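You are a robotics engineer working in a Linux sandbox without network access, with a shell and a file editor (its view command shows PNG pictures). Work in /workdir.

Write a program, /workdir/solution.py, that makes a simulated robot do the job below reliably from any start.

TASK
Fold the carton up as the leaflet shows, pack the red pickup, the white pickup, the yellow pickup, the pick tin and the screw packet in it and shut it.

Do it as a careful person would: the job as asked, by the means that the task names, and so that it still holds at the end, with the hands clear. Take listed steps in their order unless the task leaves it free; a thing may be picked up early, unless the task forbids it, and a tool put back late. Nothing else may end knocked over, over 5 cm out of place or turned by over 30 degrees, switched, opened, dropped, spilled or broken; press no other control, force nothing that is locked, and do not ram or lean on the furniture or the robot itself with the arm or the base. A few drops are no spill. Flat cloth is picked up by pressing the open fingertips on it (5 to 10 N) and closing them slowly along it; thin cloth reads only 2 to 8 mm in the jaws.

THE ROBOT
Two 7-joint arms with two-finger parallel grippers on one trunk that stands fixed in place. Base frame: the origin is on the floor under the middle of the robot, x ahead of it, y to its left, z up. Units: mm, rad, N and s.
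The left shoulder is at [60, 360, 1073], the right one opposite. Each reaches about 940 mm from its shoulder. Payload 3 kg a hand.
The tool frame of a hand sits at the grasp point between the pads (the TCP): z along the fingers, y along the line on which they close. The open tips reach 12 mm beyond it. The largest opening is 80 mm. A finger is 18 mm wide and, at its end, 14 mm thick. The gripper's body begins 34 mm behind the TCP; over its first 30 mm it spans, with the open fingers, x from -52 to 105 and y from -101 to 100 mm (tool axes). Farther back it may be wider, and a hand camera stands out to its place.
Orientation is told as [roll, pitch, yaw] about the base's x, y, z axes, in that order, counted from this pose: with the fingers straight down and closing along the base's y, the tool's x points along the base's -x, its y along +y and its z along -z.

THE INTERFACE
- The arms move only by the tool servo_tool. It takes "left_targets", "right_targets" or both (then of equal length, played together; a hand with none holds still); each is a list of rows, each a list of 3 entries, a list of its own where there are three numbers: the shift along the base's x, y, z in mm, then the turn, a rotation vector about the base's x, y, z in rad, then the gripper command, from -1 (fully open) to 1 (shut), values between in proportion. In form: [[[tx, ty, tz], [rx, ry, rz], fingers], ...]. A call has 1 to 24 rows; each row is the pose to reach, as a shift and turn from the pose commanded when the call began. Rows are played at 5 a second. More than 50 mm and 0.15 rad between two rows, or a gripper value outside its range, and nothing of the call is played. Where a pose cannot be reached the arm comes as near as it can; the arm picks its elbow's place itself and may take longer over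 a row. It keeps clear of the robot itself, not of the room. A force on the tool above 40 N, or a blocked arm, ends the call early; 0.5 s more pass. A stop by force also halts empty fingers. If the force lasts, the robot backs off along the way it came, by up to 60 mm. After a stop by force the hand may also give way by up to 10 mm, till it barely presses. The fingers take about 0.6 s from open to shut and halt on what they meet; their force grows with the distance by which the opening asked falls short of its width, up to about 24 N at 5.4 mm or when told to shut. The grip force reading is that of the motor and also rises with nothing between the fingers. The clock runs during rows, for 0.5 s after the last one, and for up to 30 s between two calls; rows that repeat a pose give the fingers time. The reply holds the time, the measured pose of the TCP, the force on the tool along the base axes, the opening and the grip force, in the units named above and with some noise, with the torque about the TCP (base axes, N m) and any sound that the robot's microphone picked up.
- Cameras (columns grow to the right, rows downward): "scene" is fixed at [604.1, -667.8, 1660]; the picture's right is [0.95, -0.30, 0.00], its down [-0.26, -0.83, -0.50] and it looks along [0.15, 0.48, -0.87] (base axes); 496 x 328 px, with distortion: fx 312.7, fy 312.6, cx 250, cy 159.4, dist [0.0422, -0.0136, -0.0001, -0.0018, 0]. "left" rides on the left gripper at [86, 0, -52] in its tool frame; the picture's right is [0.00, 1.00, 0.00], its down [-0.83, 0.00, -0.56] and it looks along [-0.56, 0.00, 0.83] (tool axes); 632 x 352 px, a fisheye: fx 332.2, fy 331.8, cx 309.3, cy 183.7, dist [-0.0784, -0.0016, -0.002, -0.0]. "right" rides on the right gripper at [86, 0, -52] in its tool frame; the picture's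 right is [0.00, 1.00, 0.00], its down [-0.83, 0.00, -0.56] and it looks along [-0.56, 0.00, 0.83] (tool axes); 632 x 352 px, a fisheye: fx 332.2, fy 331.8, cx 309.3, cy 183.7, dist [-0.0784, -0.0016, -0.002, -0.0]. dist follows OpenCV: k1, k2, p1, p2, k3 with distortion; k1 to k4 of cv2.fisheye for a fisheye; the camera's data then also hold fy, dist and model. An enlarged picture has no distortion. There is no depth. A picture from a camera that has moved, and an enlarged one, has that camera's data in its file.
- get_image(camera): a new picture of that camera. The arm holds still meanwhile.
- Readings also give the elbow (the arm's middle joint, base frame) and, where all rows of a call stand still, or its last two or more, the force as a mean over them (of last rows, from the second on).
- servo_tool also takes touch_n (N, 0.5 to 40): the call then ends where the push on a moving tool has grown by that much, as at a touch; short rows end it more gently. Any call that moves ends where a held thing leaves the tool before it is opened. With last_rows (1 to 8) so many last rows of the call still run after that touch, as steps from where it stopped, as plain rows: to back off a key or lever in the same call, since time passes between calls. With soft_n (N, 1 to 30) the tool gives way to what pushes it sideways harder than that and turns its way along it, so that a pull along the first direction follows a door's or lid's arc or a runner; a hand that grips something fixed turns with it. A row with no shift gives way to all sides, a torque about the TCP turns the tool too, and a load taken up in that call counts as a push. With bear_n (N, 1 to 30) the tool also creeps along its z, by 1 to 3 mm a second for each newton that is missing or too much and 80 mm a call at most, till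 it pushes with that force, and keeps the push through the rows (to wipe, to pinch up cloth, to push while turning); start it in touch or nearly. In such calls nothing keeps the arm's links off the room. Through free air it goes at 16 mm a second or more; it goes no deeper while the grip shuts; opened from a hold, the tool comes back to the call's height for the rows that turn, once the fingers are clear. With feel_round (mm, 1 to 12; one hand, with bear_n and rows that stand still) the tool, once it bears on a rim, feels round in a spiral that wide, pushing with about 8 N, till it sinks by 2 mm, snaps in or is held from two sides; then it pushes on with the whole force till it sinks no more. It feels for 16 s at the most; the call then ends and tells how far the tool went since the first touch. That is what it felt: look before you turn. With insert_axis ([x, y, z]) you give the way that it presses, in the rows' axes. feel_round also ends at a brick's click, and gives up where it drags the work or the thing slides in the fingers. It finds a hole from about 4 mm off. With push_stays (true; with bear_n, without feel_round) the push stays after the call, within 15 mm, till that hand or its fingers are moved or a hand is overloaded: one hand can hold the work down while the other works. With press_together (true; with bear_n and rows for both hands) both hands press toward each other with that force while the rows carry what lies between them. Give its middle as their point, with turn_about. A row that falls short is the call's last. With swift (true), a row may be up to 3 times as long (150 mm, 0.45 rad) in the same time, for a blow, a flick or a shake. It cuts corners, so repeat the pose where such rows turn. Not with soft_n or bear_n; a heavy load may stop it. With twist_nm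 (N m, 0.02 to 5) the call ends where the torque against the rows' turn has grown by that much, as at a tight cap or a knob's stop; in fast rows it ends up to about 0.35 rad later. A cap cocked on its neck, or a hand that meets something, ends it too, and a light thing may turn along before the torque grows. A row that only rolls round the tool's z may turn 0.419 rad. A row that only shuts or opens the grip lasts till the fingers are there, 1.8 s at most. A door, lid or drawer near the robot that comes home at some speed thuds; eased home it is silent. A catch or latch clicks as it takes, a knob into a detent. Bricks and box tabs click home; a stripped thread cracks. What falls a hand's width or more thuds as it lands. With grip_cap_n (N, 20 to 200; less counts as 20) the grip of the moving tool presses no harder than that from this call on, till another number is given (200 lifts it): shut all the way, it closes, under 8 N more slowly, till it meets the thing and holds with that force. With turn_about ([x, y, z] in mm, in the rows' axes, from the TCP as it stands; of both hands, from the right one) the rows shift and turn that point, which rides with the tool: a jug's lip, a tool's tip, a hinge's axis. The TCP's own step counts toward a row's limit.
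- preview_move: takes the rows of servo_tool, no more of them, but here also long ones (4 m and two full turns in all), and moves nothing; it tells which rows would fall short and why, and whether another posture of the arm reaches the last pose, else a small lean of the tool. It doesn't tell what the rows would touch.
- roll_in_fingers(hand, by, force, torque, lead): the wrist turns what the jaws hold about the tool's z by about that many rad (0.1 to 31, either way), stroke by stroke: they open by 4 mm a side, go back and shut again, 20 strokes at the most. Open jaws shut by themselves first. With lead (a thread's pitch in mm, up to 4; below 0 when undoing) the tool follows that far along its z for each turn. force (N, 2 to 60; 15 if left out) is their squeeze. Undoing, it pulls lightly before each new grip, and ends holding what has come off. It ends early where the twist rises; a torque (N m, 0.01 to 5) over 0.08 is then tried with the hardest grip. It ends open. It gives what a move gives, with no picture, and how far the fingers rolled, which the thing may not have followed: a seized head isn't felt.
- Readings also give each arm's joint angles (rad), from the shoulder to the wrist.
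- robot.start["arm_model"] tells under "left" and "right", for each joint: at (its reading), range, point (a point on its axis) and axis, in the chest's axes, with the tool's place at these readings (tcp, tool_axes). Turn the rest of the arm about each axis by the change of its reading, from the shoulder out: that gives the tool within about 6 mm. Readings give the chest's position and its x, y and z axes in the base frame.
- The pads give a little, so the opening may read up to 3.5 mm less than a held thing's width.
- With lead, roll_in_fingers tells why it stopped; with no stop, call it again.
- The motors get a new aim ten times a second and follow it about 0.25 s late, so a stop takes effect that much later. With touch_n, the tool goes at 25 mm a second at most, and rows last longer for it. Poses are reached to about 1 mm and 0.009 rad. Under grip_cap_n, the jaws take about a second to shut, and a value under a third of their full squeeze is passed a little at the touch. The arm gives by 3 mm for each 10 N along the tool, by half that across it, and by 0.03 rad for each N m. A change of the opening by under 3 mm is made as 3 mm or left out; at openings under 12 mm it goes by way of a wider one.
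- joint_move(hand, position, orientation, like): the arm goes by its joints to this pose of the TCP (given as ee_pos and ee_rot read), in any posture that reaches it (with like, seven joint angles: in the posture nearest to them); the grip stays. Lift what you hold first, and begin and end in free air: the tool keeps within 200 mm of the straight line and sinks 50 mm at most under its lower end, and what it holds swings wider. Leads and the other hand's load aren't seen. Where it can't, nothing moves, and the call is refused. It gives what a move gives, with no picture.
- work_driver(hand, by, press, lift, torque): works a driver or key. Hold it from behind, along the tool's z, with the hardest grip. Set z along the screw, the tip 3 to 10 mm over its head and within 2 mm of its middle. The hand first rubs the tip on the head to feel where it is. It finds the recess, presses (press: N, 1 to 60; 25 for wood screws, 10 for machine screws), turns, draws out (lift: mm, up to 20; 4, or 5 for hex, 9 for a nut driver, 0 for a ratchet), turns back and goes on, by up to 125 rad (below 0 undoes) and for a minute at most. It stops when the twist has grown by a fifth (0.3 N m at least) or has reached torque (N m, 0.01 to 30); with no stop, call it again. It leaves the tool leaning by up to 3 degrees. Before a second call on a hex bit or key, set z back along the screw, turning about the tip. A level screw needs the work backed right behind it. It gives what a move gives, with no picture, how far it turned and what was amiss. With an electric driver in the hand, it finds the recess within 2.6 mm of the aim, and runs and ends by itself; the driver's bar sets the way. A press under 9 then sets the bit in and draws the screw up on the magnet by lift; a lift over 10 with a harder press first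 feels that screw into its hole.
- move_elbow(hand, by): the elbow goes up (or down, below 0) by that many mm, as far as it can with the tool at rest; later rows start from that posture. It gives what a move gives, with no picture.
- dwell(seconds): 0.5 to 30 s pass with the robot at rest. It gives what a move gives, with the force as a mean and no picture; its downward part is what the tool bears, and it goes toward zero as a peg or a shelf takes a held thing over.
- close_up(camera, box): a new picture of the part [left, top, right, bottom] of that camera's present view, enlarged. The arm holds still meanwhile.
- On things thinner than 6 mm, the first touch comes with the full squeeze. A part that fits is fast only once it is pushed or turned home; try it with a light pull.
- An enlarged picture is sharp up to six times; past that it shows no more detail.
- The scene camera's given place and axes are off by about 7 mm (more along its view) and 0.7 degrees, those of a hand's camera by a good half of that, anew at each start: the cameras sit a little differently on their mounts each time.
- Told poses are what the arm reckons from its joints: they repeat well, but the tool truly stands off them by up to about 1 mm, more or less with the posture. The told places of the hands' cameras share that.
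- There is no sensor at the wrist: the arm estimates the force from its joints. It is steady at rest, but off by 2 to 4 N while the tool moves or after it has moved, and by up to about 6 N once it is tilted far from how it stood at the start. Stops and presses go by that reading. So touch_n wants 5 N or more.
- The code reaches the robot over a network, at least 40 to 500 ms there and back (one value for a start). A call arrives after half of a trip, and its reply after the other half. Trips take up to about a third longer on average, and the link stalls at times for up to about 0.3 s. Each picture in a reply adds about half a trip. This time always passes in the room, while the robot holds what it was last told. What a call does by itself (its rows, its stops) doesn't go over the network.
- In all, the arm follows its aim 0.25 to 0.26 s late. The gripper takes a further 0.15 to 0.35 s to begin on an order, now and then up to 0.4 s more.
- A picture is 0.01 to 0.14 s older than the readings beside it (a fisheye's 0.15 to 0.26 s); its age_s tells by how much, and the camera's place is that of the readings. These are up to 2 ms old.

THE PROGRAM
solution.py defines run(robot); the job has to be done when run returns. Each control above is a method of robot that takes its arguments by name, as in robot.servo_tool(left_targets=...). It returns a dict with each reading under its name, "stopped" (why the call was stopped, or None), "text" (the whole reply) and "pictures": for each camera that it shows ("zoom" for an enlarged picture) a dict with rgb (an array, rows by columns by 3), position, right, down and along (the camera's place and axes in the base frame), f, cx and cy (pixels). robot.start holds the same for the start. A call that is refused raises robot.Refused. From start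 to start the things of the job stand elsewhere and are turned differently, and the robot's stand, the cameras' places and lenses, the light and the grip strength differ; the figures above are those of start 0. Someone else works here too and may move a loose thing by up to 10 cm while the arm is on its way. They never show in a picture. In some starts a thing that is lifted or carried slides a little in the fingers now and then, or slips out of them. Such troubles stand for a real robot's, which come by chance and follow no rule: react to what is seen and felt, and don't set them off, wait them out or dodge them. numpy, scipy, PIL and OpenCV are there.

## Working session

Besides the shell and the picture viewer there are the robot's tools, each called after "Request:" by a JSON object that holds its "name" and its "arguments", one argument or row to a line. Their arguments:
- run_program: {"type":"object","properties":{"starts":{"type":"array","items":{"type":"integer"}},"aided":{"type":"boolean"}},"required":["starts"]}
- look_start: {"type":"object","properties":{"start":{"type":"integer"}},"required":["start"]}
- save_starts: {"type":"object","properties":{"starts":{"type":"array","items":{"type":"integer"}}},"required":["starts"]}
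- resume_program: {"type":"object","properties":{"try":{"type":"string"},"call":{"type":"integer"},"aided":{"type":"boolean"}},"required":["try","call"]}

Start 0 reads:
clock: 0.0
left_ee_pos: [561.2, 263.3, 1066.3]
left_ee_rot: [0.0, 0.0, 0.0]
left_contact_force: [0.0, 0.0, 0.0]
left_wrist_torque: [0.0, 0.0, 0.0]
left_grip_width: 80.0
left_grasp_force: 0.0
left_joint angles: [0.094, -0.105, 0.094, 2.204, 0.012, 1.042, 0.182]
left_elbow: [108.0, 348.1, 1396.1]
right_ee_pos: [468.7, -242.6, 1012.5]
right_ee_rot: [0.0, 0.0, 0.0]
right_contact_force: [0.0, 0.0, 0.0]
right_wrist_torque: [0.0, 0.0, 0.0]
right_grip_width: 80.0
right_grasp_force: 0.1
right_joint angles: [0.145, -0.293, 0.134, 2.548, 0.051, 0.885, 0.241]
right_elbow: [45.0, -351.2, 1399.0]
chest position: [-0.1, 0.0, 1073.1]
chest axes: [[1.0, -0.0004, 0.0], [0.0004, 1.0, 0.0], [0.0, 0.0, 1.0]]
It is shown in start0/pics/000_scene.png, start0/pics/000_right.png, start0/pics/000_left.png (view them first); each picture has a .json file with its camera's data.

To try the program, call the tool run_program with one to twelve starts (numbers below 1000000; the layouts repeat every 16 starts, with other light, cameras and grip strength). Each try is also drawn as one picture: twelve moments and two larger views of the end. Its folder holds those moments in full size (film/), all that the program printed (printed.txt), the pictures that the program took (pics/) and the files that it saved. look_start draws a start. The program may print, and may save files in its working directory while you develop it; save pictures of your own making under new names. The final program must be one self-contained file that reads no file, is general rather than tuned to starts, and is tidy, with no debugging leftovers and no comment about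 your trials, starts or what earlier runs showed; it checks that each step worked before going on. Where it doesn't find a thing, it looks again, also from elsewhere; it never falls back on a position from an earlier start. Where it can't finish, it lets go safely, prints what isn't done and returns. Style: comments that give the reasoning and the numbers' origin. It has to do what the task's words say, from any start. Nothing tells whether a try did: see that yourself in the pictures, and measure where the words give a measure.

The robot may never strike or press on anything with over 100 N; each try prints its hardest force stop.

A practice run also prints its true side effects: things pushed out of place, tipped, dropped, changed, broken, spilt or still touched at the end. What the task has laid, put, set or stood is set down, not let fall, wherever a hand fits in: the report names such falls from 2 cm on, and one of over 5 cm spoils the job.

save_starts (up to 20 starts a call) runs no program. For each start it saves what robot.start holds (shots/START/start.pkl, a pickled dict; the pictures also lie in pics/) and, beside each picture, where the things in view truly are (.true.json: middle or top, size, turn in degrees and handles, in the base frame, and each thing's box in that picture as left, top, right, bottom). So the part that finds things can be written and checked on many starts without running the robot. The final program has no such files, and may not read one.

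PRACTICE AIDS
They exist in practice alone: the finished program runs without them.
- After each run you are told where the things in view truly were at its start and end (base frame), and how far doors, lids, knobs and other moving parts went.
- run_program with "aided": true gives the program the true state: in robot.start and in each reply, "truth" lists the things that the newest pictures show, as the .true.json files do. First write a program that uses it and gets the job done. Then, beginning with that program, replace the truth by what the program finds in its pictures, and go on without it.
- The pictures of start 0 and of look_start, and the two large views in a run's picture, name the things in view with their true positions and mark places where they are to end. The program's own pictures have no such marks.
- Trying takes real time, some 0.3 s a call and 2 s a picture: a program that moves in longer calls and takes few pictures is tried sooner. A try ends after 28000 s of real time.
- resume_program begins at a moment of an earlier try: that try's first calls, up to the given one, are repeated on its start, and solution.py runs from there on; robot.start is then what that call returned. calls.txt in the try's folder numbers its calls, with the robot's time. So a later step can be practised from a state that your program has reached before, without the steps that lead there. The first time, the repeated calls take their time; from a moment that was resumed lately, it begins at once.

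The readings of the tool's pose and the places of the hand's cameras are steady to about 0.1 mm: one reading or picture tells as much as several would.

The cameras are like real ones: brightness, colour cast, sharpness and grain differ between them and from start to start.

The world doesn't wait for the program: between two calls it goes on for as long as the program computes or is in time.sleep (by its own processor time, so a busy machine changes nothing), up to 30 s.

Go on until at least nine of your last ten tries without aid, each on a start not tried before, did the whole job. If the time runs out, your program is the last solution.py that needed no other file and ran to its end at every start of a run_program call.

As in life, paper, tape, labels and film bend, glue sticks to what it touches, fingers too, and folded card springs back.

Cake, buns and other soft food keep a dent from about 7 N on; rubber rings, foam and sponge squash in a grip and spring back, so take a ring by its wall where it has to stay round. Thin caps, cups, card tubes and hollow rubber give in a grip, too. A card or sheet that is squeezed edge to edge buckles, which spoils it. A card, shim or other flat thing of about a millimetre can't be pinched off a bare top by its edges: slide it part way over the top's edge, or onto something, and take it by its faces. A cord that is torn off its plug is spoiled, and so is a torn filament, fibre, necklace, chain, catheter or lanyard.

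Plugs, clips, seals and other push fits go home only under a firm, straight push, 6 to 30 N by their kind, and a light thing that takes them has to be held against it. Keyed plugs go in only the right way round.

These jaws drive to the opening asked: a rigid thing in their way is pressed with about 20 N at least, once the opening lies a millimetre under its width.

```bash
cd /workdir; ls -laR . | head -50; cat start0/pics/*.json; nproc; free -g; python3 -c "import cv2, numpy, scipy; print(cv2.__version__, numpy.__version__, scipy.__version__)"
```

```text
.:
total 16
drwxr-xr-x  4 agent agent 4096 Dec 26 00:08 .
drwxr-xr-x 22 root  root  4096 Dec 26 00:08 ..
drwxr-xr-x  2 agent agent 4096 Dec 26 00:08 pics
drwxr-xr-x  3 agent agent 4096 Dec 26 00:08 start0

./pics:
total 8
drwxr-xr-x 2 agent agent 4096 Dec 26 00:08 .
drwxr-xr-x 4 agent agent 4096 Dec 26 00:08 ..

./start0:
total 12
drwxr-xr-x 3 agent agent 4096 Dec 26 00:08 .
drwxr-xr-x 4 agent agent 4096 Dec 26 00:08 ..
drwxr-xr-x 2 agent agent 4096 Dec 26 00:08 pics

./start0/pics:
total 924
drwxr-xr-x 2 agent agent   4096 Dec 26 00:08 .
drwxr-xr-x 3 agent agent   4096 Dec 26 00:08 ..
-rw-r--r-- 1 agent agent    268 Jan  1  1970 000_left.json
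-rw-r--r-- 1 agent agent 345821 Jan  1  1970 000_left.png
-rw-r--r-- 1 agent agent    266 Jan  1  1970 000_right.json
-rw-r--r-- 1 agent agent 311757 Jan  1  1970 000_right.png
-rw-r--r-- 1 agent agent    275 Jan  1  1970 000_scene.json
-rw-r--r-- 1 agent agent 260135 Jan  1  1970 000_scene.png
{"position": [474.4, 262.7, 1118.6], "right": [0.0009, 1.0, 0.0004], "down": [0.8272, -0.001, 0.5619], "along": [0.5619, -0.0003, -0.8272], "f": 332.2, "cx": 309.3, "cy": 183.7, "fy": 331.8, "dist": [-0.0784, -0.0016, -0.002, -0.0], "model": "fisheye", "age_s": 0.169}{"position": [382.7, -242.1, 1064.7], "right": [0.0002, 1.0, 0.0005], "down": [0.8271, -0.0005, 0.562], "along": [0.562, 0.0003, -0.8271], "f": 332.2, "cx": 309.3, "cy": 183.7, "fy": 331.8, "dist": [-0.0784, -0.0016, -0.002, -0.0], "model": "fisheye", "age_s": 0.22}{"position": [604.1, -667.8, 1660.0], "right": [0.9538, -0.3006, 0.0], "down": [-0.26, -0.8251, -0.5015], "along": [0.1508, 0.4783, -0.8651], "f": 312.7, "cx": 250.0, "cy": 159.4, "fy": 312.6, "dist": [0.0422, -0.0136, -0.0001, -0.0018, 0], "model": "radial", "age_s": 0.106}2
               total        used        free      shared  buff/cache   available
Mem:               3           0           3           0           0           3
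Swap:              0           0           0
4.12.0 2.3.5 1.16.1
```

View /workdir/start0/pics/000_scene.png

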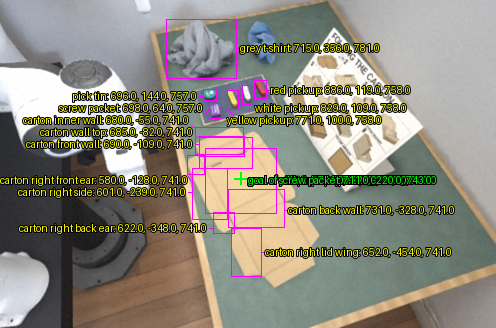

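View /workdir/start0/pics/000_right.png

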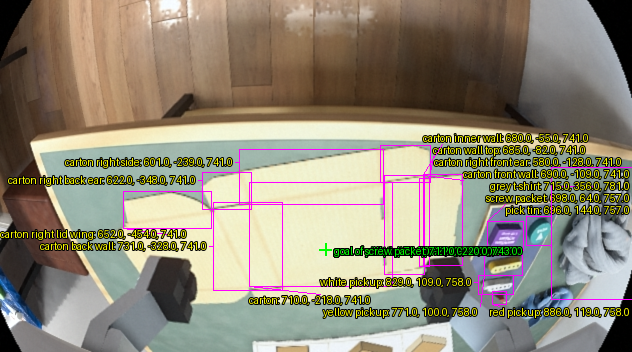

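View /workdir/start0/pics/000_left.png

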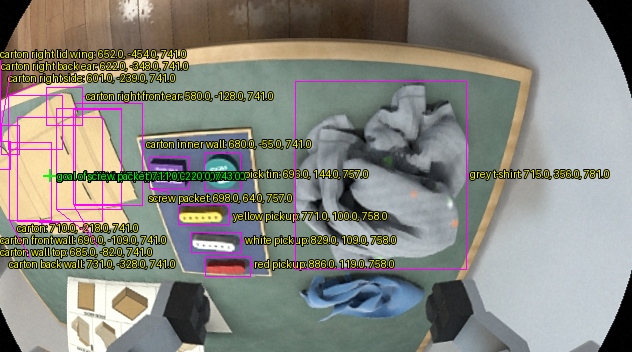

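Request:
{"name": "save_starts", "arguments": {
  "starts": [0,1,2,3,4,5,6,7,8,9,10,11,12,13,14,15]
}}

```text
shots/0: start.pkl, pics/000_scene.true.json, pics/000_right.true.json, pics/000_left.true.json
shots/1: start.pkl, pics/000_scene.true.json, pics/000_right.true.json, pics/000_left.true.json
shots/2: start.pkl, pics/000_scene.true.json, pics/000_right.true.json, pics/000_left.true.json
shots/3: start.pkl, pics/000_scene.true.json, pics/000_right.true.json, pics/000_left.true.json
shots/4: start.pkl, pics/000_scene.true.json, pics/000_right.true.json, pics/000_left.true.json
shots/5: start.pkl, pics/000_scene.true.json, pics/000_right.true.json, pics/000_left.true.json
shots/6: start.pkl, pics/000_scene.true.json, pics/000_right.true.json, pics/000_left.true.json
shots/7: start.pkl, pics/000_scene.true.json, pics/000_right.true.json, pics/000_left.true.json
shots/8: start.pkl, pics/000_scene.true.json, pics/000_right.true.json, pics/000_left.true.json
shots/9: start.pkl, pics/000_scene.true.json, pics/000_right.true.json, pics/000_left.true.json
shots/10: start.pkl, pics/000_scene.true.json, pics/000_right.true.json, pics/000_left.true.json
shots/11: start.pkl, pics/000_scene.true.json, pics/000_right.true.json, pics/000_left.true.json
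shots/12: start.pkl, pics/000_scene.true.json, pics/000_right.true.json, pics/000_left.true.json
shots/13: start.pkl, pics/000_scene.true.json, pics/000_right.true.json, pics/000_left.true.json
shots/14: start.pkl, pics/000_scene.true.json, pics/000_right.true.json, pics/000_left.true.json
shots/15: start.pkl, pics/000_scene.true.json, pics/000_right.true.json, pics/000_left.true.json
```

```bash
cd /workdir; ls -R shots | head -30; cat shots/0/pics/*scene.true.json; python3 -c "
import pickle
d=pickle.load(open('shots/0/start.pkl','rb'))
for k,v in d.items():
    if k!='pictures': print(k, v)
    else:
        for c,p in v.items(): print(c, {a:(b if a!='rgb' else b.shape) for a,b in p.items()})
"
```

```text
shots:
0
1
10
11
12
13
14
15
2
3
4
5
6
7
8
9

shots/0:
pics
start.pkl

shots/0/pics:
000_left.json
000_left.png
000_left.true.json
000_right.json
000_right.png
000_right.true.json
000_scene.json
{"time_s": 0.0, "things": [{"name": "carton", "centre": [710.0, -218.0, 741.0], "size": [173.0, 173.0, 3.0], "yaw": -169.0, "tilt": 0, "foot_top_z": [740.0, 743.0], "box": [205, 148, 276, 213]}, {"name": "red pickup", "centre": [886.0, 119.0, 758.0], "size": [80.0, 20.0, 17.0], "yaw": -84.0, "tilt": 0, "foot_top_z": [749.0, 766.0], "box": [254, 80, 266, 98]}, {"name": "carton inside", "top": [711.0, -220.0, 743.0], "size": [146.0, 136.0], "yaw": -169.0}, {"name": "white pickup", "centre": [829.0, 109.0, 758.0], "size": [80.0, 20.0, 17.0], "yaw": -93.0, "tilt": 0, "foot_top_z": [749.0, 766.0], "box": [242, 85, 251, 104]}, {"name": "yellow pickup", "centre": [771.0, 100.0, 758.0], "size": [80.0, 20.0, 17.0], "yaw": -86.0, "tilt": 0, "foot_top_z": [749.0, 766.0], "box": [227, 90, 238, 109]}, {"name": "pick tin", "centre": [696.0, 144.0, 757.0], "size": [47.0, 47.0, 16.0], "yaw":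 -78.0, "tilt": 0, "foot_top_z": [749.0, 765.0], "box": [203, 89, 216, 100]}, {"name": "screw packet", "centre": [698.0, 64.0, 757.0], "size": [52.0, 36.0, 16.0], "yaw": -94.0, "tilt": 0, "foot_top_z": [749.0, 765.0], "box": [209, 103, 221, 118]}, {"name": "carton right side", "centre": [601.0, -239.0, 741.0], "moves": "turns", "axis": [-0.19, 0.98, 0.0], "pivot": [625.0, -234.0, 741.0], "now": 0.0, "shut_open": [90.0, 0.0], "box": [192, 168, 227, 219]}, {"name": "carton right front ear", "centre": [580.0, -128.0, 741.0], "handles": [[580.0, -105.0, 741.0]], "moves": "turns", "axis": [0.98, 0.19, 0.0], "pivot": [585.0, -157.0, 741.0], "now": -0.0, "shut_open": [90.0, 0.0], "box": [187, 155, 204, 174]}, {"name": "carton right back ear", "centre": [622.0, -348.0, 741.0], "handles": [[630.0, -368.0, 741.0]], "moves": "turns", "axis": [-0.98, -0.19, 0.0], "pivot": [616.0, -321.0, 741.0], "now": 0.0, "shut_open": [90.0, 0.0], "box": [213, 212, 234, 233]}, {"name": "grey t-shirt", "centre": [715.0, 356.0, 781.0], "corners": [[701.0, 243.0, 769.0], [855.0, 354.0, 742.0], [720.0, 475.0, 747.0], [575.0, 398.0, 752.0]], "top_z": 881.0, "own_corners": [[579.0, 400.0, 742.0], [715.0, 374.0, 741.0], [629.0, 279.0, 743.0], [645.0, 434.0, 741.0]], "lies_open": 0.13, "neck": [854.0, 347.0, 749.0], "box": [166, 19, 236, 78]}, {"name": "carton front wall", "centre": [690.0, -109.0, 741.0], "moves": "turns", "axis": [0.98, 0.19, 0.0], "pivot": [694.0, -133.0, 741.0], "now": -0.0, "shut_open": [90.0, 0.0], "box": [199, 137, 252, 168]}, {"name": "carton wall top", "centre": [685.0, -82.0, 741.0], "moves": "turns", "axis": [0.98, 0.19, 0.0], "pivot": [685.0, -85.0, 741.0], "now": -0.0, "shut_open": [90.0, 0.0], "box": [199, 136, 244, 156]}, {"name": "carton back wall", "centre": [731.0, -328.0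, 741.0], "moves": "turns", "axis": [-0.98, -0.19, 0.0], "pivot": [726.0, -303.0, 741.0], "now": -0.0, "shut_open": [90.0, 0.0], "box": [228, 189, 284, 227]}, {"name": "carton right lid wing", "centre": [652.0, -454.0, 741.0], "handles": [[640.0, -467.0, 741.0]], "moves": "turns", "axis": [-0.19, 0.98, 0.0], "pivot": [670.0, -447.0, 741.0], "now": 0.0, "shut_open": [90.0, 0.0], "box": [231, 228, 261, 276]}, {"name": "carton inner wall", "centre": [680.0, -55.0, 741.0], "handles": [[677.0, -39.0, 741.0]], "moves": "turns", "axis": [0.98, 0.19, 0.0], "pivot": [684.0, -78.0, 741.0], "now": -0.0, "shut_open": [90.0, 0.0], "box": [195, 127, 243, 154]}]}stopped None
text clock: 0.0
left_ee_pos: [561.2, 263.3, 1066.3]
left_ee_rot: [0.0, 0.0, 0.0]
left_contact_force: [0.0, 0.0, 0.0]
left_wrist_torque: [0.0, 0.0, 0.0]
left_grip_width: 80.0
left_grasp_force: 0.0
left_joint angles: [0.094, -0.105, 0.094, 2.204, 0.012, 1.042, 0.182]
left_elbow: [108.0, 348.1, 1396.1]
right_ee_pos: [468.7, -242.6, 1012.5]
right_ee_rot: [0.0, 0.0, 0.0]
right_contact_force: [0.0, 0.0, 0.0]
right_wrist_torque: [0.0, 0.0, 0.0]
right_grip_width: 80.0
right_grasp_force: 0.1
right_joint angles: [0.145, -0.293, 0.134, 2.548, 0.051, 0.885, 0.241]
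right_elbow: [45.0, -351.2, 1399.0]
chest position: [-0.1, 0.0, 1073.1]
chest axes: [[1.0, -0.0004, 0.0], [0.0004, 1.0, 0.0], [0.0, 0.0, 1.0]]
clock 0.0
left_ee_pos [561.2, 263.3, 1066.3]
left_ee_rot [0.0, 0.0, 0.0]
left_contact_force [0.0, 0.0, 0.0]
left_wrist_torque [0.0, 0.0, 0.0]
left_grip_width 80.0
left_grasp_force 0.0
left_joint angles [0.094, -0.105, 0.094, 2.204, 0.012, 1.042, 0.182]
left_elbow [108.0, 348.1, 1396.1]
right_ee_pos [468.7, -242.6, 1012.5]
right_ee_rot [0.0, 0.0, 0.0]
right_contact_force [0.0, 0.0, 0.0]
right_wrist_torque [0.0, 0.0, 0.0]
right_grip_width 80.0
right_grasp_force 0.1
right_joint angles [0.145, -0.293, 0.134, 2.548, 0.051, 0.885, 0.241]
right_elbow [45.0, -351.2, 1399.0]
chest position [-0.1, 0.0, 1073.1]
chest axes [[1.0, -0.0004, 0.0], [0.0004, 1.0, 0.0], [0.0, 0.0, 1.0]]
scene {'position': array([ 604.1, -667.8, 1660. ]), 'right': array([ 0.9538, -0.3006,  0.    ]), 'down': array([-0.26  , -0.8251, -0.5015]), 'along': array([ 0.1508,  0.4783, -0.8651]), 'f': 312.7, 'cx': 250.0, 'cy': 159.4, 'fy': 312.6, 'dist': array([ 0.0422, -0.0136, -0.0001, -0.0018,  0.    ]), 'model': 'radial', 'age_s': 0.106, 'rgb': (328, 496, 3)}
right {'position': array([ 382.7, -242.1, 1064.7]), 'right': array([2.e-04, 1.e+00, 5.e-04]), 'down': array([ 8.271e-01, -5.000e-04,  5.620e-01]), 'along': array([ 5.620e-01,  3.000e-04, -8.271e-01]), 'f': 332.2, 'cx': 309.3, 'cy': 183.7, 'fy': 331.8, 'dist': array([-0.0784, -0.0016, -0.002 , -0.    ]), 'model': 'fisheye', 'age_s': 0.22, 'rgb': (352, 632, 3)}
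left {'position': array([ 474.4,  262.7, 1118.6]), 'right': array([9.e-04, 1.e+00, 4.e-04]), 'down': array([ 0.8272, -0.001 ,  0.5619]), 'along': array([ 5.619e-01, -3.000e-04, -8.272e-01]), 'f': 332.2, 'cx': 309.3, 'cy': 183.7, 'fy': 331.8, 'dist': array([-0.0784, -0.0016, -0.002 , -0.    ]), 'model': 'fisheye', 'age_s': 0.169, 'rgb': (352, 632, 3)}
arm_model {'left': {'at': [0.09407, -0.10472, 0.09372, 2.20383, 0.01134, 1.04249, 0.18134], 'range': [[-2.86234, 2.86234], [-1.72788, 1.72788], [-2.86234, 2.86234], [0.10472, 3.03687], [-2.86234, 2.86234], [-0.57596, 3.12414], [-3.64774, 2.07694]], 'point': [[60.0, 360.0, 0.0], [60.0, 360.0, 0.0], [27.1, 363.1, 314.3], [107.7, 347.7, 322.9], [474.6, 279.4, 200.3], [474.6, 279.4, 200.3], [561.1, 263.5, 93.3]], 'axis': [[0.0, 0.0, -1.0], [0.0939, 0.9956, 0.0], [0.104, -0.0098, -0.9945], [0.1862, 0.9825, 0.0098], [-0.8492, 0.1559, 0.5045], [0.1805, 0.9836, -0.0001], [0.0005, 0.0, 1.0]], 'slides': [False, False, False, False, False, False, False], 'tcp': [561.1, 263.5, -6.7], 'tool_axes': [[-1.0, 0.0002, 0.0005], [0.0002, 1.0, 0.0], [-0.0005, 0.0, -1.0]]}, 'right': {'at': [0.14416, -0.29356, 0.13456, 2.54905, 0.05009, 0.88453, 0.24068], 'range': [[-2.86234, 2.86234], [-1.72788, 1.72788], [-2.86234, 2.86234], [0.10472, 3.03687], [-2.86234, 2.86234], [-0.57596, 3.12414], [-3.64774, 2.07694]], 'point': [[60.0, -360.0, 0.0], [60.0, -360.0, 0.0], [-30.5, -373.1, 302.5], [45.3, -350.9, 326.1], [383.5, -263.5, 146.5], [383.5, -263.5, 146.5], [468.9, -242.5, 39.5]], 'axis': [[0.0, 0.0, 1.0], [-0.1436, 0.9896, 0.0], [-0.2864, -0.0416, 0.9572], [-0.2693, 0.9623, -0.0388], [0.7511, 0.1847, -0.6338], [-0.2388, 0.9711, 0.0], [-0.0002, -0.0001, -1.0]], 'slides': [False, False, False, False, False, False, False], 'tcp': [468.9, -242.5, -60.5],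 'tool_axes': [[-1.0, -0.0004, 0.0002], [-0.0004, 1.0, -0.0001], [-0.0002, -0.0001, -1.0]]}}
```

```bash
cd /workdir; mkdir -p v; cat > m.py <<'E'
import pickle, json, numpy as np, cv2
from PIL import Image
ims=[]
for s in range(16):
    d=pickle.load(open(f'shots/{s}/start.pkl','rb'))
    im=d['pictures']['scene']['rgb'].copy()
    cv2.putText(im,str(s),(5,20),0,0.7,(255,0,0),2)
    ims.append(im)
    T={}
    for c in ['scene','left','right']:
        for t in json.load(open(f'shots/{s}/pics/000_{c}.true.json'))['things']: T[t['name']]=t
    print(s, d['left_ee_pos'], d['right_ee_pos'], d['chest position'], d['pictures']['scene']['position'])
    for n,t in T.items():
        if 'size' in t or 'moves' not in t: print('    ',n,t.get('centre',t.get('top')),t.get('size'),t.get('yaw'))
    print('   ',[n for n,t in T.items() if 'moves' in t])
for k in range(2):
    rows=[np.hstack(ims[k*8+i*3:k*8+i*3+3]+([np.zeros_like(ims[0])] if i==2 else []))[:, :496*3] if i<2 else np.hstack(ims[k*8+6:k*8+8]+[np.zeros_like(ims[0])]) for i in range(3)]
    Image.fromarray(np.vstack(rows)).save(f'v/all{k}.png')
E
python3 m.py
```

```text
0 [561.2, 263.3, 1066.3] [468.7, -242.6, 1012.5] [-0.1, 0.0, 1073.1] [ 604.1 -667.8 1660. ]
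     carton [710.0, -218.0, 741.0] [173.0, 173.0, 3.0] -169.0
     red pickup [886.0, 119.0, 758.0] [80.0, 20.0, 17.0] -84.0
     carton inside [711.0, -220.0, 743.0] [146.0, 136.0] -169.0
     white pickup [829.0, 109.0, 758.0] [80.0, 20.0, 17.0] -93.0
     yellow pickup [771.0, 100.0, 758.0] [80.0, 20.0, 17.0] -86.0
     pick tin [696.0, 144.0, 757.0] [47.0, 47.0, 16.0] -78.0
     screw packet [698.0, 64.0, 757.0] [52.0, 36.0, 16.0] -94.0
     grey t-shirt [715.0, 356.0, 781.0] None None
    ['carton right side', 'carton right front ear', 'carton right back ear', 'carton front wall', 'carton wall top', 'carton back wall', 'carton right lid wing', 'carton inner wall']
1 [608.4, 221.1, 1033.3] [573.8, -242.5, 1023.0] [-0.0, -0.0, 1073.1] [ -208.  -1277.4  1781.4]
     carton [738.0, -274.0, 741.0] [173.0, 173.0, 3.0] 164.0
     red pickup [874.0, 105.0, 758.0] [80.0, 20.0, 17.0] -84.0
     carton inside [738.0, -276.0, 743.0] [146.0, 136.0] 164.0
     white pickup [816.0, 95.0, 758.0] [80.0, 20.0, 17.0] -93.0
     yellow pickup [759.0, 86.0, 758.0] [80.0, 20.0, 17.0] -86.0
     pick tin [683.0, 130.0, 757.0] [47.0, 47.0, 16.0] -78.0
     screw packet [686.0, 50.0, 757.0] [52.0, 36.0, 16.0] -94.0
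     grey t-shirt [765.0, 306.0, 781.0] None None
     packing board [769.0, 92.0, 744.0] [170.0, 280.0, 9.0] -88.0
    ['carton right side', 'carton right back ear', 'carton right front ear', 'carton back wall', 'carton front wall', 'carton right lid wing', 'carton wall top']
2 [580.9, 319.1, 1051.3] [594.9, -158.2, 1040.3] [-0.2, 0.1, 1073.0] [ 204.2  514.7 1343.3]
     carton [692.0, -173.0, 741.0] [173.0, 173.0, 3.0] -158.0
     red pickup [610.0, 202.0, 758.0] [80.0, 20.0, 17.0] 90.0
     carton inside [692.0, -175.0, 743.0] [146.0, 136.0] -158.0
     white pickup [668.0, 206.0, 758.0] [80.0, 20.0, 17.0] 81.0
     yellow pickup [726.0, 210.0, 758.0] [80.0, 20.0, 17.0] 88.0
     pick tin [797.0, 158.0, 757.0] [47.0, 47.0, 16.0] 96.0
     screw packet [803.0, 238.0, 757.0] [52.0, 36.0, 16.0] 80.0
     grey t-shirt [715.0, 456.0, 781.0] None None
     packing board [715.0, 204.0, 744.0] [170.0, 280.0, 9.0] 86.0
    ['carton right side', 'carton right front ear', 'carton front wall', 'carton wall top', 'carton inner wall', 'carton right back ear', 'carton back wall']
3 [521.7, 253.1, 996.4] [524.5, -194.1, 973.5] [-0.1, -0.0, 1073.0] [ 589.6  407.5 1640.8]
     carton [742.0, -175.0, 741.0] [173.0, 173.0, 3.0] 173.0
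     red pickup [619.0, 231.0, 758.0] [80.0, 20.0, 17.0] 77.0
     carton inside [742.0, -176.0, 743.0] [146.0, 136.0] 173.0
     white pickup [677.0, 221.0, 758.0] [80.0, 20.0, 17.0] 68.0
     yellow pickup [734.0, 211.0, 758.0] [80.0, 20.0, 17.0] 75.0
     pick tin [791.0, 145.0, 757.0] [47.0, 47.0, 16.0] 83.0
     screw packet [815.0, 222.0, 757.0] [52.0, 36.0, 16.0] 67.0
     packing board [722.0, 209.0, 744.0] [170.0, 280.0, 9.0] 73.0
     grey t-shirt [715.0, 456.0, 781.0] None None
    ['carton right side', 'carton right back ear', 'carton right front ear', 'carton right lid wing', 'carton back wall', 'carton front wall', 'carton lid']
4 [469.1, 238.0, 1068.5] [645.4, -137.8, 999.5] [-0.0, -0.1, 1073.0] [  361.4 -1146.3  1532.3]
     carton [731.0, -166.0, 741.0] [173.0, 173.0, 3.0] -164.0
     red pickup [822.0, 235.0, 758.0] [80.0, 20.0, 17.0] -70.0
     carton inside [732.0, -167.0, 743.0] [146.0, 136.0] -164.0
     white pickup [768.0, 212.0, 758.0] [80.0, 20.0, 17.0] -79.0
     yellow pickup [714.0, 188.0, 758.0] [80.0, 20.0, 17.0] -72.0
     pick tin [630.0, 213.0, 757.0] [47.0, 47.0, 16.0] -64.0
     screw packet [652.0, 136.0, 757.0] [52.0, 36.0, 16.0] -80.0
    ['carton right side', 'carton right front ear', 'carton front wall', 'carton wall top', 'carton inner wall', 'carton right back ear', 'carton back wall', 'carton left side', 'carton left front ear']
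5 [504.6, 213.2, 982.1] [612.2, -177.0, 1066.0] [-0.0, -0.0, 1073.0] [ 437.1 -885.5 1374.4]
     carton [711.0, -220.0, 741.0] [173.0, 173.0, 3.0] 172.0
     red pickup [826.0, 85.0, 758.0] [80.0, 20.0, 17.0] -105.0
     carton inside [711.0, -221.0, 743.0] [146.0, 136.0] 172.0
     white pickup [769.0, 97.0, 758.0] [80.0, 20.0, 17.0] -114.0
     yellow pickup [711.0, 108.0, 758.0] [80.0, 20.0, 17.0] -107.0
     pick tin [656.0, 176.0, 757.0] [47.0, 47.0, 16.0] -99.0
     screw packet [630.0, 100.0, 757.0] [52.0, 36.0, 16.0] -115.0
     grey t-shirt [715.0, 356.0, 781.0] None None
     packing board [724.0, 110.0, 744.0] [170.0, 280.0, 9.0] -109.0
    ['carton right side', 'carton right front ear', 'carton front wall', 'carton right back ear', 'carton wall top', 'carton inner wall', 'carton back wall']
6 [514.9, 294.3, 1029.9] [638.2, -273.7, 1013.4] [-0.0, -0.1, 1073.0] [ 348.3 -743.6 1463.4]
     carton [697.0, -191.0, 741.0] [173.0, 173.0, 3.0] -150.0
     red pickup [822.0, 212.0, 758.0] [80.0, 20.0, 17.0] -70.0
     carton inside [697.0, -192.0, 743.0] [146.0, 136.0] -150.0
     white pickup [769.0, 189.0, 758.0] [80.0, 20.0, 17.0] -79.0
     yellow pickup [715.0, 165.0, 758.0] [80.0, 20.0, 17.0] -72.0
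     pick tin [631.0, 190.0, 757.0] [47.0, 47.0, 16.0] -64.0
     screw packet [653.0, 113.0, 757.0] [52.0, 36.0, 16.0] -80.0
    ['carton right side', 'carton right back ear', 'carton back wall', 'carton right front ear', 'carton right lid wing', 'carton front wall', 'carton lid', 'carton wall top', 'carton left side']
7 [508.3, 273.1, 1024.2] [522.5, -179.0, 983.0] [0.1, 0.1, 1073.0] [ 608.2 -764.5 1633.5]
     carton [696.0, -274.0, 741.0] [173.0, 173.0, 3.0] -154.0
     red pickup [820.0, 141.0, 758.0] [80.0, 20.0, 17.0] -87.0
     carton inside [697.0, -275.0, 743.0] [146.0, 136.0] -154.0
     white pickup [762.0, 134.0, 758.0] [80.0, 20.0, 17.0] -96.0
     yellow pickup [704.0, 127.0, 758.0] [80.0, 20.0, 17.0] -89.0
     pick tin [631.0, 175.0, 757.0] [47.0, 47.0, 16.0] -81.0
     screw packet [629.0, 95.0, 757.0] [52.0, 36.0, 16.0] -97.0
     grey t-shirt [715.0, 356.0, 781.0] None None
    ['carton right front ear', 'carton inner wall', 'carton wall top', 'carton front wall', 'carton right side', 'carton left front ear', 'carton right back ear', 'carton left side']
8 [600.0, 350.4, 1039.4] [644.4, -163.0, 1034.0] [-0.1, -0.0, 1072.9] [ 254.6 -643.7 1485. ]
     carton [721.0, -164.0, 741.0] [173.0, 173.0, 3.0] 173.0
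     red pickup [840.0, 157.0, 758.0] [80.0, 20.0, 17.0] -94.0
     carton inside [720.0, -166.0, 743.0] [146.0, 136.0] 173.0
     white pickup [781.0, 157.0, 758.0] [80.0, 20.0, 17.0] -103.0
     yellow pickup [723.0, 157.0, 758.0] [80.0, 20.0, 17.0] -96.0
     pick tin [656.0, 213.0, 757.0] [47.0, 47.0, 16.0] -88.0
     screw packet [645.0, 133.0, 757.0] [52.0, 36.0, 16.0] -104.0
     grey t-shirt [715.0, 456.0, 781.0] None None
    ['carton right side', 'carton right back ear', 'carton back wall', 'carton right front ear', 'carton front wall', 'carton wall top', 'carton left side', 'carton inner wall']
9 [575.9, 260.0, 1023.7] [640.0, -222.6, 1060.4] [-0.0, 0.2, 1073.0] [ 276.2 -739.6 1457. ]
     carton [722.0, -211.0, 741.0] [173.0, 173.0, 3.0] -162.0
     red pickup [820.0, 116.0, 758.0] [80.0, 20.0, 17.0] -74.0
     carton inside [722.0, -212.0, 743.0] [146.0, 136.0] -162.0
     white pickup [765.0, 96.0, 758.0] [80.0, 20.0, 17.0] -83.0
     yellow pickup [710.0, 77.0, 758.0] [80.0, 20.0, 17.0] -76.0
     pick tin [628.0, 107.0, 757.0] [47.0, 47.0, 16.0] -68.0
     screw packet [644.0, 28.0, 757.0] [52.0, 36.0, 16.0] -84.0
     grey t-shirt [715.0, 356.0, 781.0] None None
     packing board [720.0, 85.0, 744.0] [170.0, 280.0, 9.0] -78.0
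    ['carton right side', 'carton right front ear', 'carton front wall', 'carton right back ear', 'carton back wall', 'carton wall top', 'carton inner wall']
10 [517.2, 257.2, 1033.3] [503.6, -163.8, 1079.1] [0.1, -0.0, 1073.0] [ 325.8 -699.4 1548.7]
     carton [724.0, -227.0, 741.0] [173.0, 173.0, 3.0] 170.0
     red pickup [694.0, 89.0, 758.0] [80.0, 20.0, 17.0] 105.0
     carton inside [724.0, -229.0, 743.0] [146.0, 136.0] 170.0
     white pickup [749.0, 108.0, 758.0] [80.0, 20.0, 17.0] 96.0
     yellow pickup [805.0, 126.0, 758.0] [80.0, 20.0, 17.0] 103.0
     pick tin [886.0, 95.0, 757.0] [47.0, 47.0, 16.0] 111.0
     screw packet [871.0, 173.0, 757.0] [52.0, 36.0, 16.0] 95.0
     grey t-shirt [715.0, 356.0, 781.0] None None
     packing board [795.0, 118.0, 744.0] [170.0, 280.0, 9.0] 101.0
    ['carton right side', 'carton right front ear', 'carton right back ear', 'carton front wall', 'carton wall top', 'carton back wall', 'carton inner wall']
11 [529.5, 235.6, 1015.7] [585.9, -185.7, 1045.0] [-0.0, -0.0, 1073.1] [ 685.   411.  1635.6]
     carton [758.0, -253.0, 741.0] [173.0, 173.0, 3.0] 165.0
     red pickup [610.0, 125.0, 758.0] [80.0, 20.0, 17.0] 77.0
     carton inside [758.0, -255.0, 743.0] [146.0, 136.0] 165.0
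     white pickup [668.0, 116.0, 758.0] [80.0, 20.0, 17.0] 68.0
     yellow pickup [725.0, 106.0, 758.0] [80.0, 20.0, 17.0] 75.0
     pick tin [782.0, 40.0, 757.0] [47.0, 47.0, 16.0] 83.0
     screw packet [806.0, 117.0, 757.0] [52.0, 36.0, 16.0] 67.0
     grey t-shirt [715.0, 356.0, 781.0] None None
     packing board [713.0, 104.0, 744.0] [170.0, 280.0, 9.0] 73.0
    ['carton right side', 'carton right front ear', 'carton right back ear', 'carton front wall', 'carton wall top', 'carton back wall', 'carton inner wall']
12 [595.9, 181.3, 1061.0] [605.6, -221.0, 985.8] [0.1, 0.1, 1073.1] [ 622.8  430.  1502.5]
     carton [715.0, -216.0, 741.0] [173.0, 173.0, 3.0] -178.0
     red pickup [678.0, 94.0, 758.0] [80.0, 20.0, 17.0] 94.0
     carton inside [715.0, -218.0, 743.0] [146.0, 136.0] -178.0
     white pickup [736.0, 102.0, 758.0] [80.0, 20.0, 17.0] 85.0
     yellow pickup [794.0, 109.0, 758.0] [80.0, 20.0, 17.0] 92.0
     pick tin [868.0, 63.0, 757.0] [47.0, 47.0, 16.0] 100.0
     screw packet [868.0, 143.0, 757.0] [52.0, 36.0, 16.0] 84.0
    ['carton right side', 'carton right back ear', 'carton right front ear', 'carton back wall', 'carton front wall', 'carton wall top', 'carton inner wall', 'carton right lid wing', 'carton left side']
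13 [513.2, 225.3, 1067.4] [573.6, -267.0, 1061.1] [-0.1, -0.1, 1073.1] [ 560.8  446.8 1565.7]
     carton [736.0, -213.0, 741.0] [173.0, 173.0, 3.0] 170.0
     red pickup [832.0, 117.0, 758.0] [80.0, 20.0, 17.0] -81.0
     carton inside [736.0, -214.0, 743.0] [146.0, 136.0] 170.0
     white pickup [775.0, 104.0, 758.0] [80.0, 20.0, 17.0] -90.0
     yellow pickup [717.0, 91.0, 758.0] [80.0, 20.0, 17.0] -83.0
     pick tin [640.0, 131.0, 757.0] [47.0, 47.0, 16.0] -75.0
     screw packet [647.0, 51.0, 757.0] [52.0, 36.0, 16.0] -91.0
     grey t-shirt [715.0, 356.0, 781.0] None None
     packing board [728.0, 98.0, 744.0] [170.0, 280.0, 9.0] -85.0
    ['carton right back ear', 'carton right side', 'carton right lid wing', 'carton back wall', 'carton right front ear', 'carton lid', 'carton front wall']
14 [589.5, 260.2, 1044.6] [537.4, -230.5, 1012.8] [0.0, 0.1, 1073.2] [ 432.6 -684.1 1583.9]
     carton [752.0, -220.0, 741.0] [173.0, 173.0, 3.0] -179.0
     red pickup [594.0, 105.0, 758.0] [80.0, 20.0, 17.0] 90.0
     carton inside [752.0, -222.0, 743.0] [146.0, 136.0] -179.0
     white pickup [653.0, 109.0, 758.0] [80.0, 20.0, 17.0] 81.0
     yellow pickup [711.0, 113.0, 758.0] [80.0, 20.0, 17.0] 88.0
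     pick tin [782.0, 62.0, 757.0] [47.0, 47.0, 16.0] 96.0
     screw packet [787.0, 142.0, 757.0] [52.0, 36.0, 16.0] 80.0
     grey t-shirt [715.0, 356.0, 781.0] None None
     packing board [700.0, 108.0, 744.0] [170.0, 280.0, 9.0] 86.0
    ['carton right side', 'carton right back ear', 'carton right front ear', 'carton back wall', 'carton right lid wing', 'carton front wall', 'carton wall top']
15 [644.4, 146.4, 989.0] [415.8, -304.9, 1005.8] [0.0, -0.3, 1073.1] [ 338.8 -776.  1583.4]
     carton [699.0, -320.0, 741.0] [173.0, 173.0, 3.0] 163.0
     red pickup [829.0, 22.0, 758.0] [80.0, 20.0, 17.0] -86.0
     carton inside [699.0, -321.0, 743.0] [146.0, 136.0] 163.0
     white pickup [771.0, 15.0, 758.0] [80.0, 20.0, 17.0] -95.0
     yellow pickup [713.0, 7.0, 758.0] [80.0, 20.0, 17.0] -88.0
     pick tin [640.0, 54.0, 757.0] [47.0, 47.0, 16.0] -80.0
     screw packet [639.0, -26.0, 757.0] [52.0, 36.0, 16.0] -96.0
     grey t-shirt [715.0, 306.0, 781.0] None None
     packing board [724.0, 13.0, 744.0] [170.0, 280.0, 9.0] -90.0
    ['carton right back ear', 'carton right side', 'carton right lid wing', 'carton right front ear', 'carton back wall', 'carton inner wall', 'carton lid']
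```

View /workdir/v/all0.png

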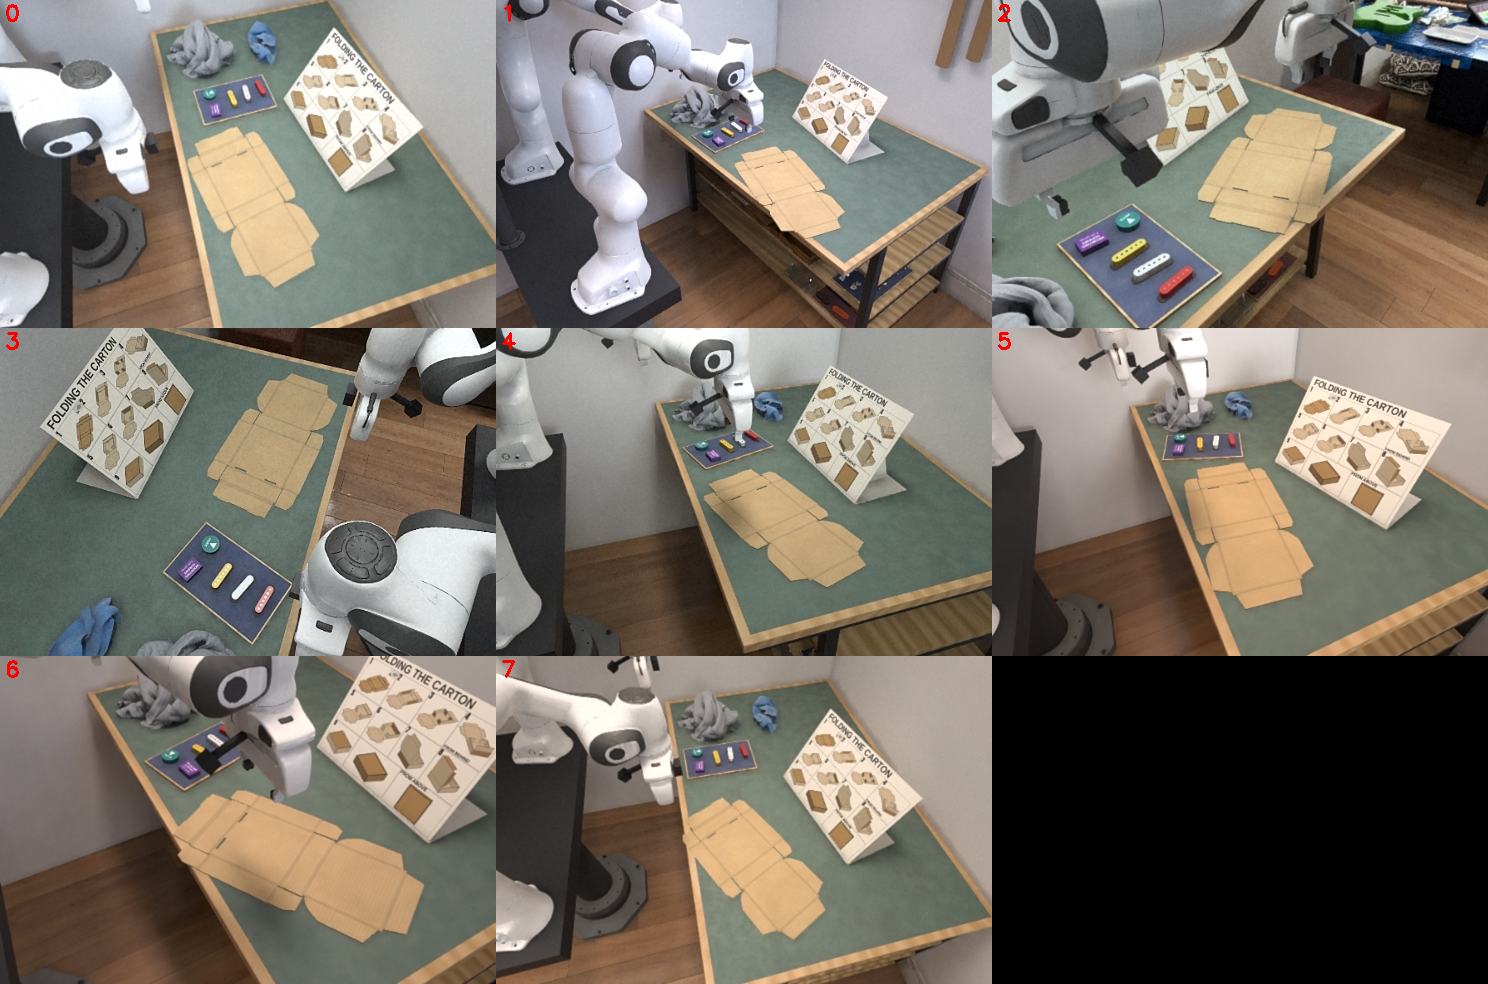

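View /workdir/v/all1.png

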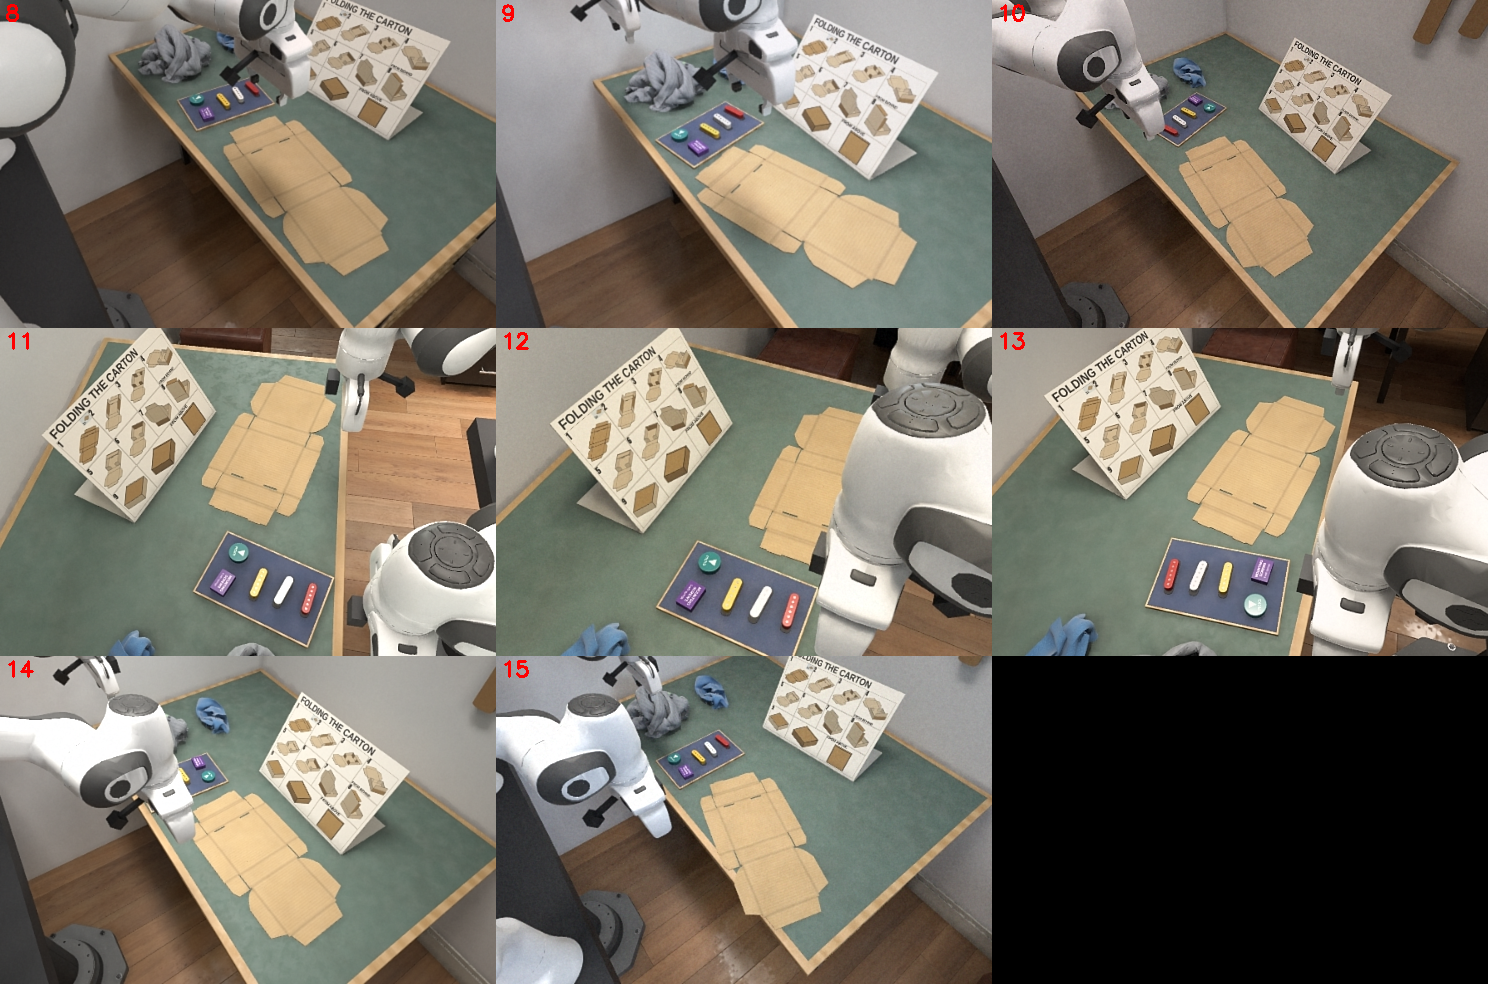

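```bash
cd /workdir; cat > solution.py <<'E'
import os, json, time
import numpy as np
def run(robot):
    print(os.getcwd(), os.listdir('.'), __file__ if '__file__' in globals() else None)
    print([a for a in dir(robot)])
    print(json.dumps(robot.start.get('truth'),indent=0)[:100])
    r=robot.close_up(camera='scene', box=[290,45,460,205])
    print(r['text'])
    for b in ([300,55,370,125],[350,65,420,135],[385,70,455,140],[290,95,360,165],[340,110,410,180],[375,120,445,190]):
        robot.close_up(camera='scene', box=b)
    robot.close_up(camera='scene', box=[170,125,330,285])
    json.dump(r.get('truth'),open('truth.json','w'))
E
```

```text
(no output)
```

Request:
{"name": "run_program", "arguments": {
  "starts": [5],
  "aided": true
}}

```text
start 5: the program ran to its end; ended at 2 s after 8 calls; force stops 0; side effects: none; picture: runs/002_start5/film.png
truly, at the start (base frame, mm): carton middle [711.0, -220.0, 741.0], turned 172.0 degrees; red pickup middle [826.0, 85.0, 758.0], turned -105.0 degrees; carton inside top [711.0, -221.0, 743.0], turned 172.0 degrees; white pickup middle [769.0, 97.0, 758.0], turned -114.0 degrees; yellow pickup middle [711.0, 108.0, 758.0], turned -107.0 degrees; pick tin middle [656.0, 176.0, 757.0], turned -99.0 degrees; screw packet middle [630.0, 100.0, 757.0], turned -115.0 degrees; grey t-shirt middle [715.0, 356.0, 781.0], its own corners (two of the hem, then the upper outer ends) [[579.0, 400.0, 742.0], [715.0, 374.0, 741.0], [629.0, 279.0, 743.0], [645.0, 434.0, 741.0]], the middle of its top edge [854.0, 347.0, 749.0], 13% lying open; carton right side middle [601.0, -204.0, 741.0], turned to 0.0 degrees (shut 90.0, open 0.0); carton right front ear middle [617.0, -93.0, 741.0], turned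 to -0.0 degrees (shut 90.0, open 0.0); packing board middle [724.0, 110.0, 744.0], turned -109.0 degrees; carton front wall middle [727.0, -110.0, 741.0], turned to -0.0 degrees (shut 90.0, open 0.0); carton right back ear middle [585.0, -314.0, 741.0], turned to 0.0 degrees (shut 90.0, open 0.0); carton wall top middle [731.0, -82.0, 741.0], turned to -0.0 degrees (shut 90.0, open 0.0); carton inner wall middle [735.0, -55.0, 741.0], turned to 0.0 degrees (shut 90.0, open 0.0); carton back wall middle [695.0, -330.0, 741.0], turned to -0.0 degrees (shut 90.0, open 0.0)
truly, at the end (base frame, mm): carton middle [711.0, -220.0, 741.0], turned 172.0 degrees; red pickup middle [826.0, 85.0, 758.0], turned -105.0 degrees; carton inside top [711.0, -221.0, 743.0], turned 172.0 degrees; white pickup middle [769.0, 97.0, 758.0], turned -114.0 degrees; yellow pickup middle [711.0, 108.0, 758.0], turned -107.0 degrees; pick tin middle [656.0, 176.0, 757.0], turned -99.0 degrees; screw packet middle [630.0, 100.0, 757.0], turned -115.0 degrees; grey t-shirt middle [715.0, 356.0, 781.0], its own corners (two of the hem, then the upper outer ends) [[579.0, 400.0, 742.0], [715.0, 374.0, 741.0], [629.0, 279.0, 743.0], [645.0, 434.0, 741.0]], the middle of its top edge [854.0, 347.0, 749.0], 13% lying open; carton right side middle [601.0, -204.0, 741.0], turned to 0.0 degrees (shut 90.0, open 0.0); carton right front ear middle [617.0, -93.0, 741.0], turned to -0.0 degrees (shut 90.0, open 0.0); packing board middle [724.0, 110.0, 744.0], turned -109.0 degrees; carton front wall middle [727.0, -110.0, 741.0], turned to -0.0 degrees (shut 90.0, open 0.0); carton right back ear middle [585.0, -314.0, 741.0], turned to 0.0 degrees (shut 90.0, open 0.0); carton wall top middle [731.0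, -82.0, 741.0], turned to -0.0 degrees (shut 90.0, open 0.0); carton inner wall middle [735.0, -55.0, 741.0], turned to 0.0 degrees (shut 90.0, open 0.0); carton back wall middle [695.0, -330.0, 741.0], turned to -0.0 degrees (shut 90.0, open 0.0)
truly, parts that move: carton right side turns from 90 (shut) to 0 (open) degrees: 0 at the start, 0 to 0 on the way, 0 at the end; carton right front ear turns from 90 (shut) to 0 (open) degrees: -0 at the start, -0 to -0 on the way, -0 at the end; carton front wall turns from 90 (shut) to 0 (open) degrees: -0 at the start, -0 to -0 on the way, -0 at the end; carton right back ear turns from 90 (shut) to 0 (open) degrees: 0 at the start, 0 to 0 on the way, 0 at the end; carton wall top turns from 90 (shut) to 0 (open) degrees: -0 at the start, -0 to -0 on the way, -0 at the end; carton inner wall turns from 90 (shut) to 0 (open) degrees: 0 at the start, 0 to 0 on the way, 0 at the end; carton back wall turns from 90 (shut) to 0 (open) degrees: -0 at the start, -0 to -0 on the way, -0 at the end
/workdir/runs/002_start5 ['.link', 'solution.py', 'printed.txt', 'pics'] solution.py
['Refused', '__class__', '__delattr__', '__dict__', '__dir__', '__doc__', '__eq__', '__firstlineno__', '__format__', '__ge__', '__getattr__', '__getattribute__', '__getstate__', '__gt__', '__hash__', '__init__', '__init_subclass__', '__le__', '__lt__', '__module__', '__ne__', '__new__', '__reduce__', '__reduce_ex__', '__repr__', '__setattr__', '__sizeof__', '__static_attributes__', '__str__', '__subclasshook__', '__weakref__', '_answer', '_n', 'start']
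[
{
"name": "carton",
"centre": [
711.0,
-220.0,
741.0
],
"size": [
173.0,
173.0,
3.0
],
"yaw": 172.
2.03 times; it has an f, cx and cy of its own
```

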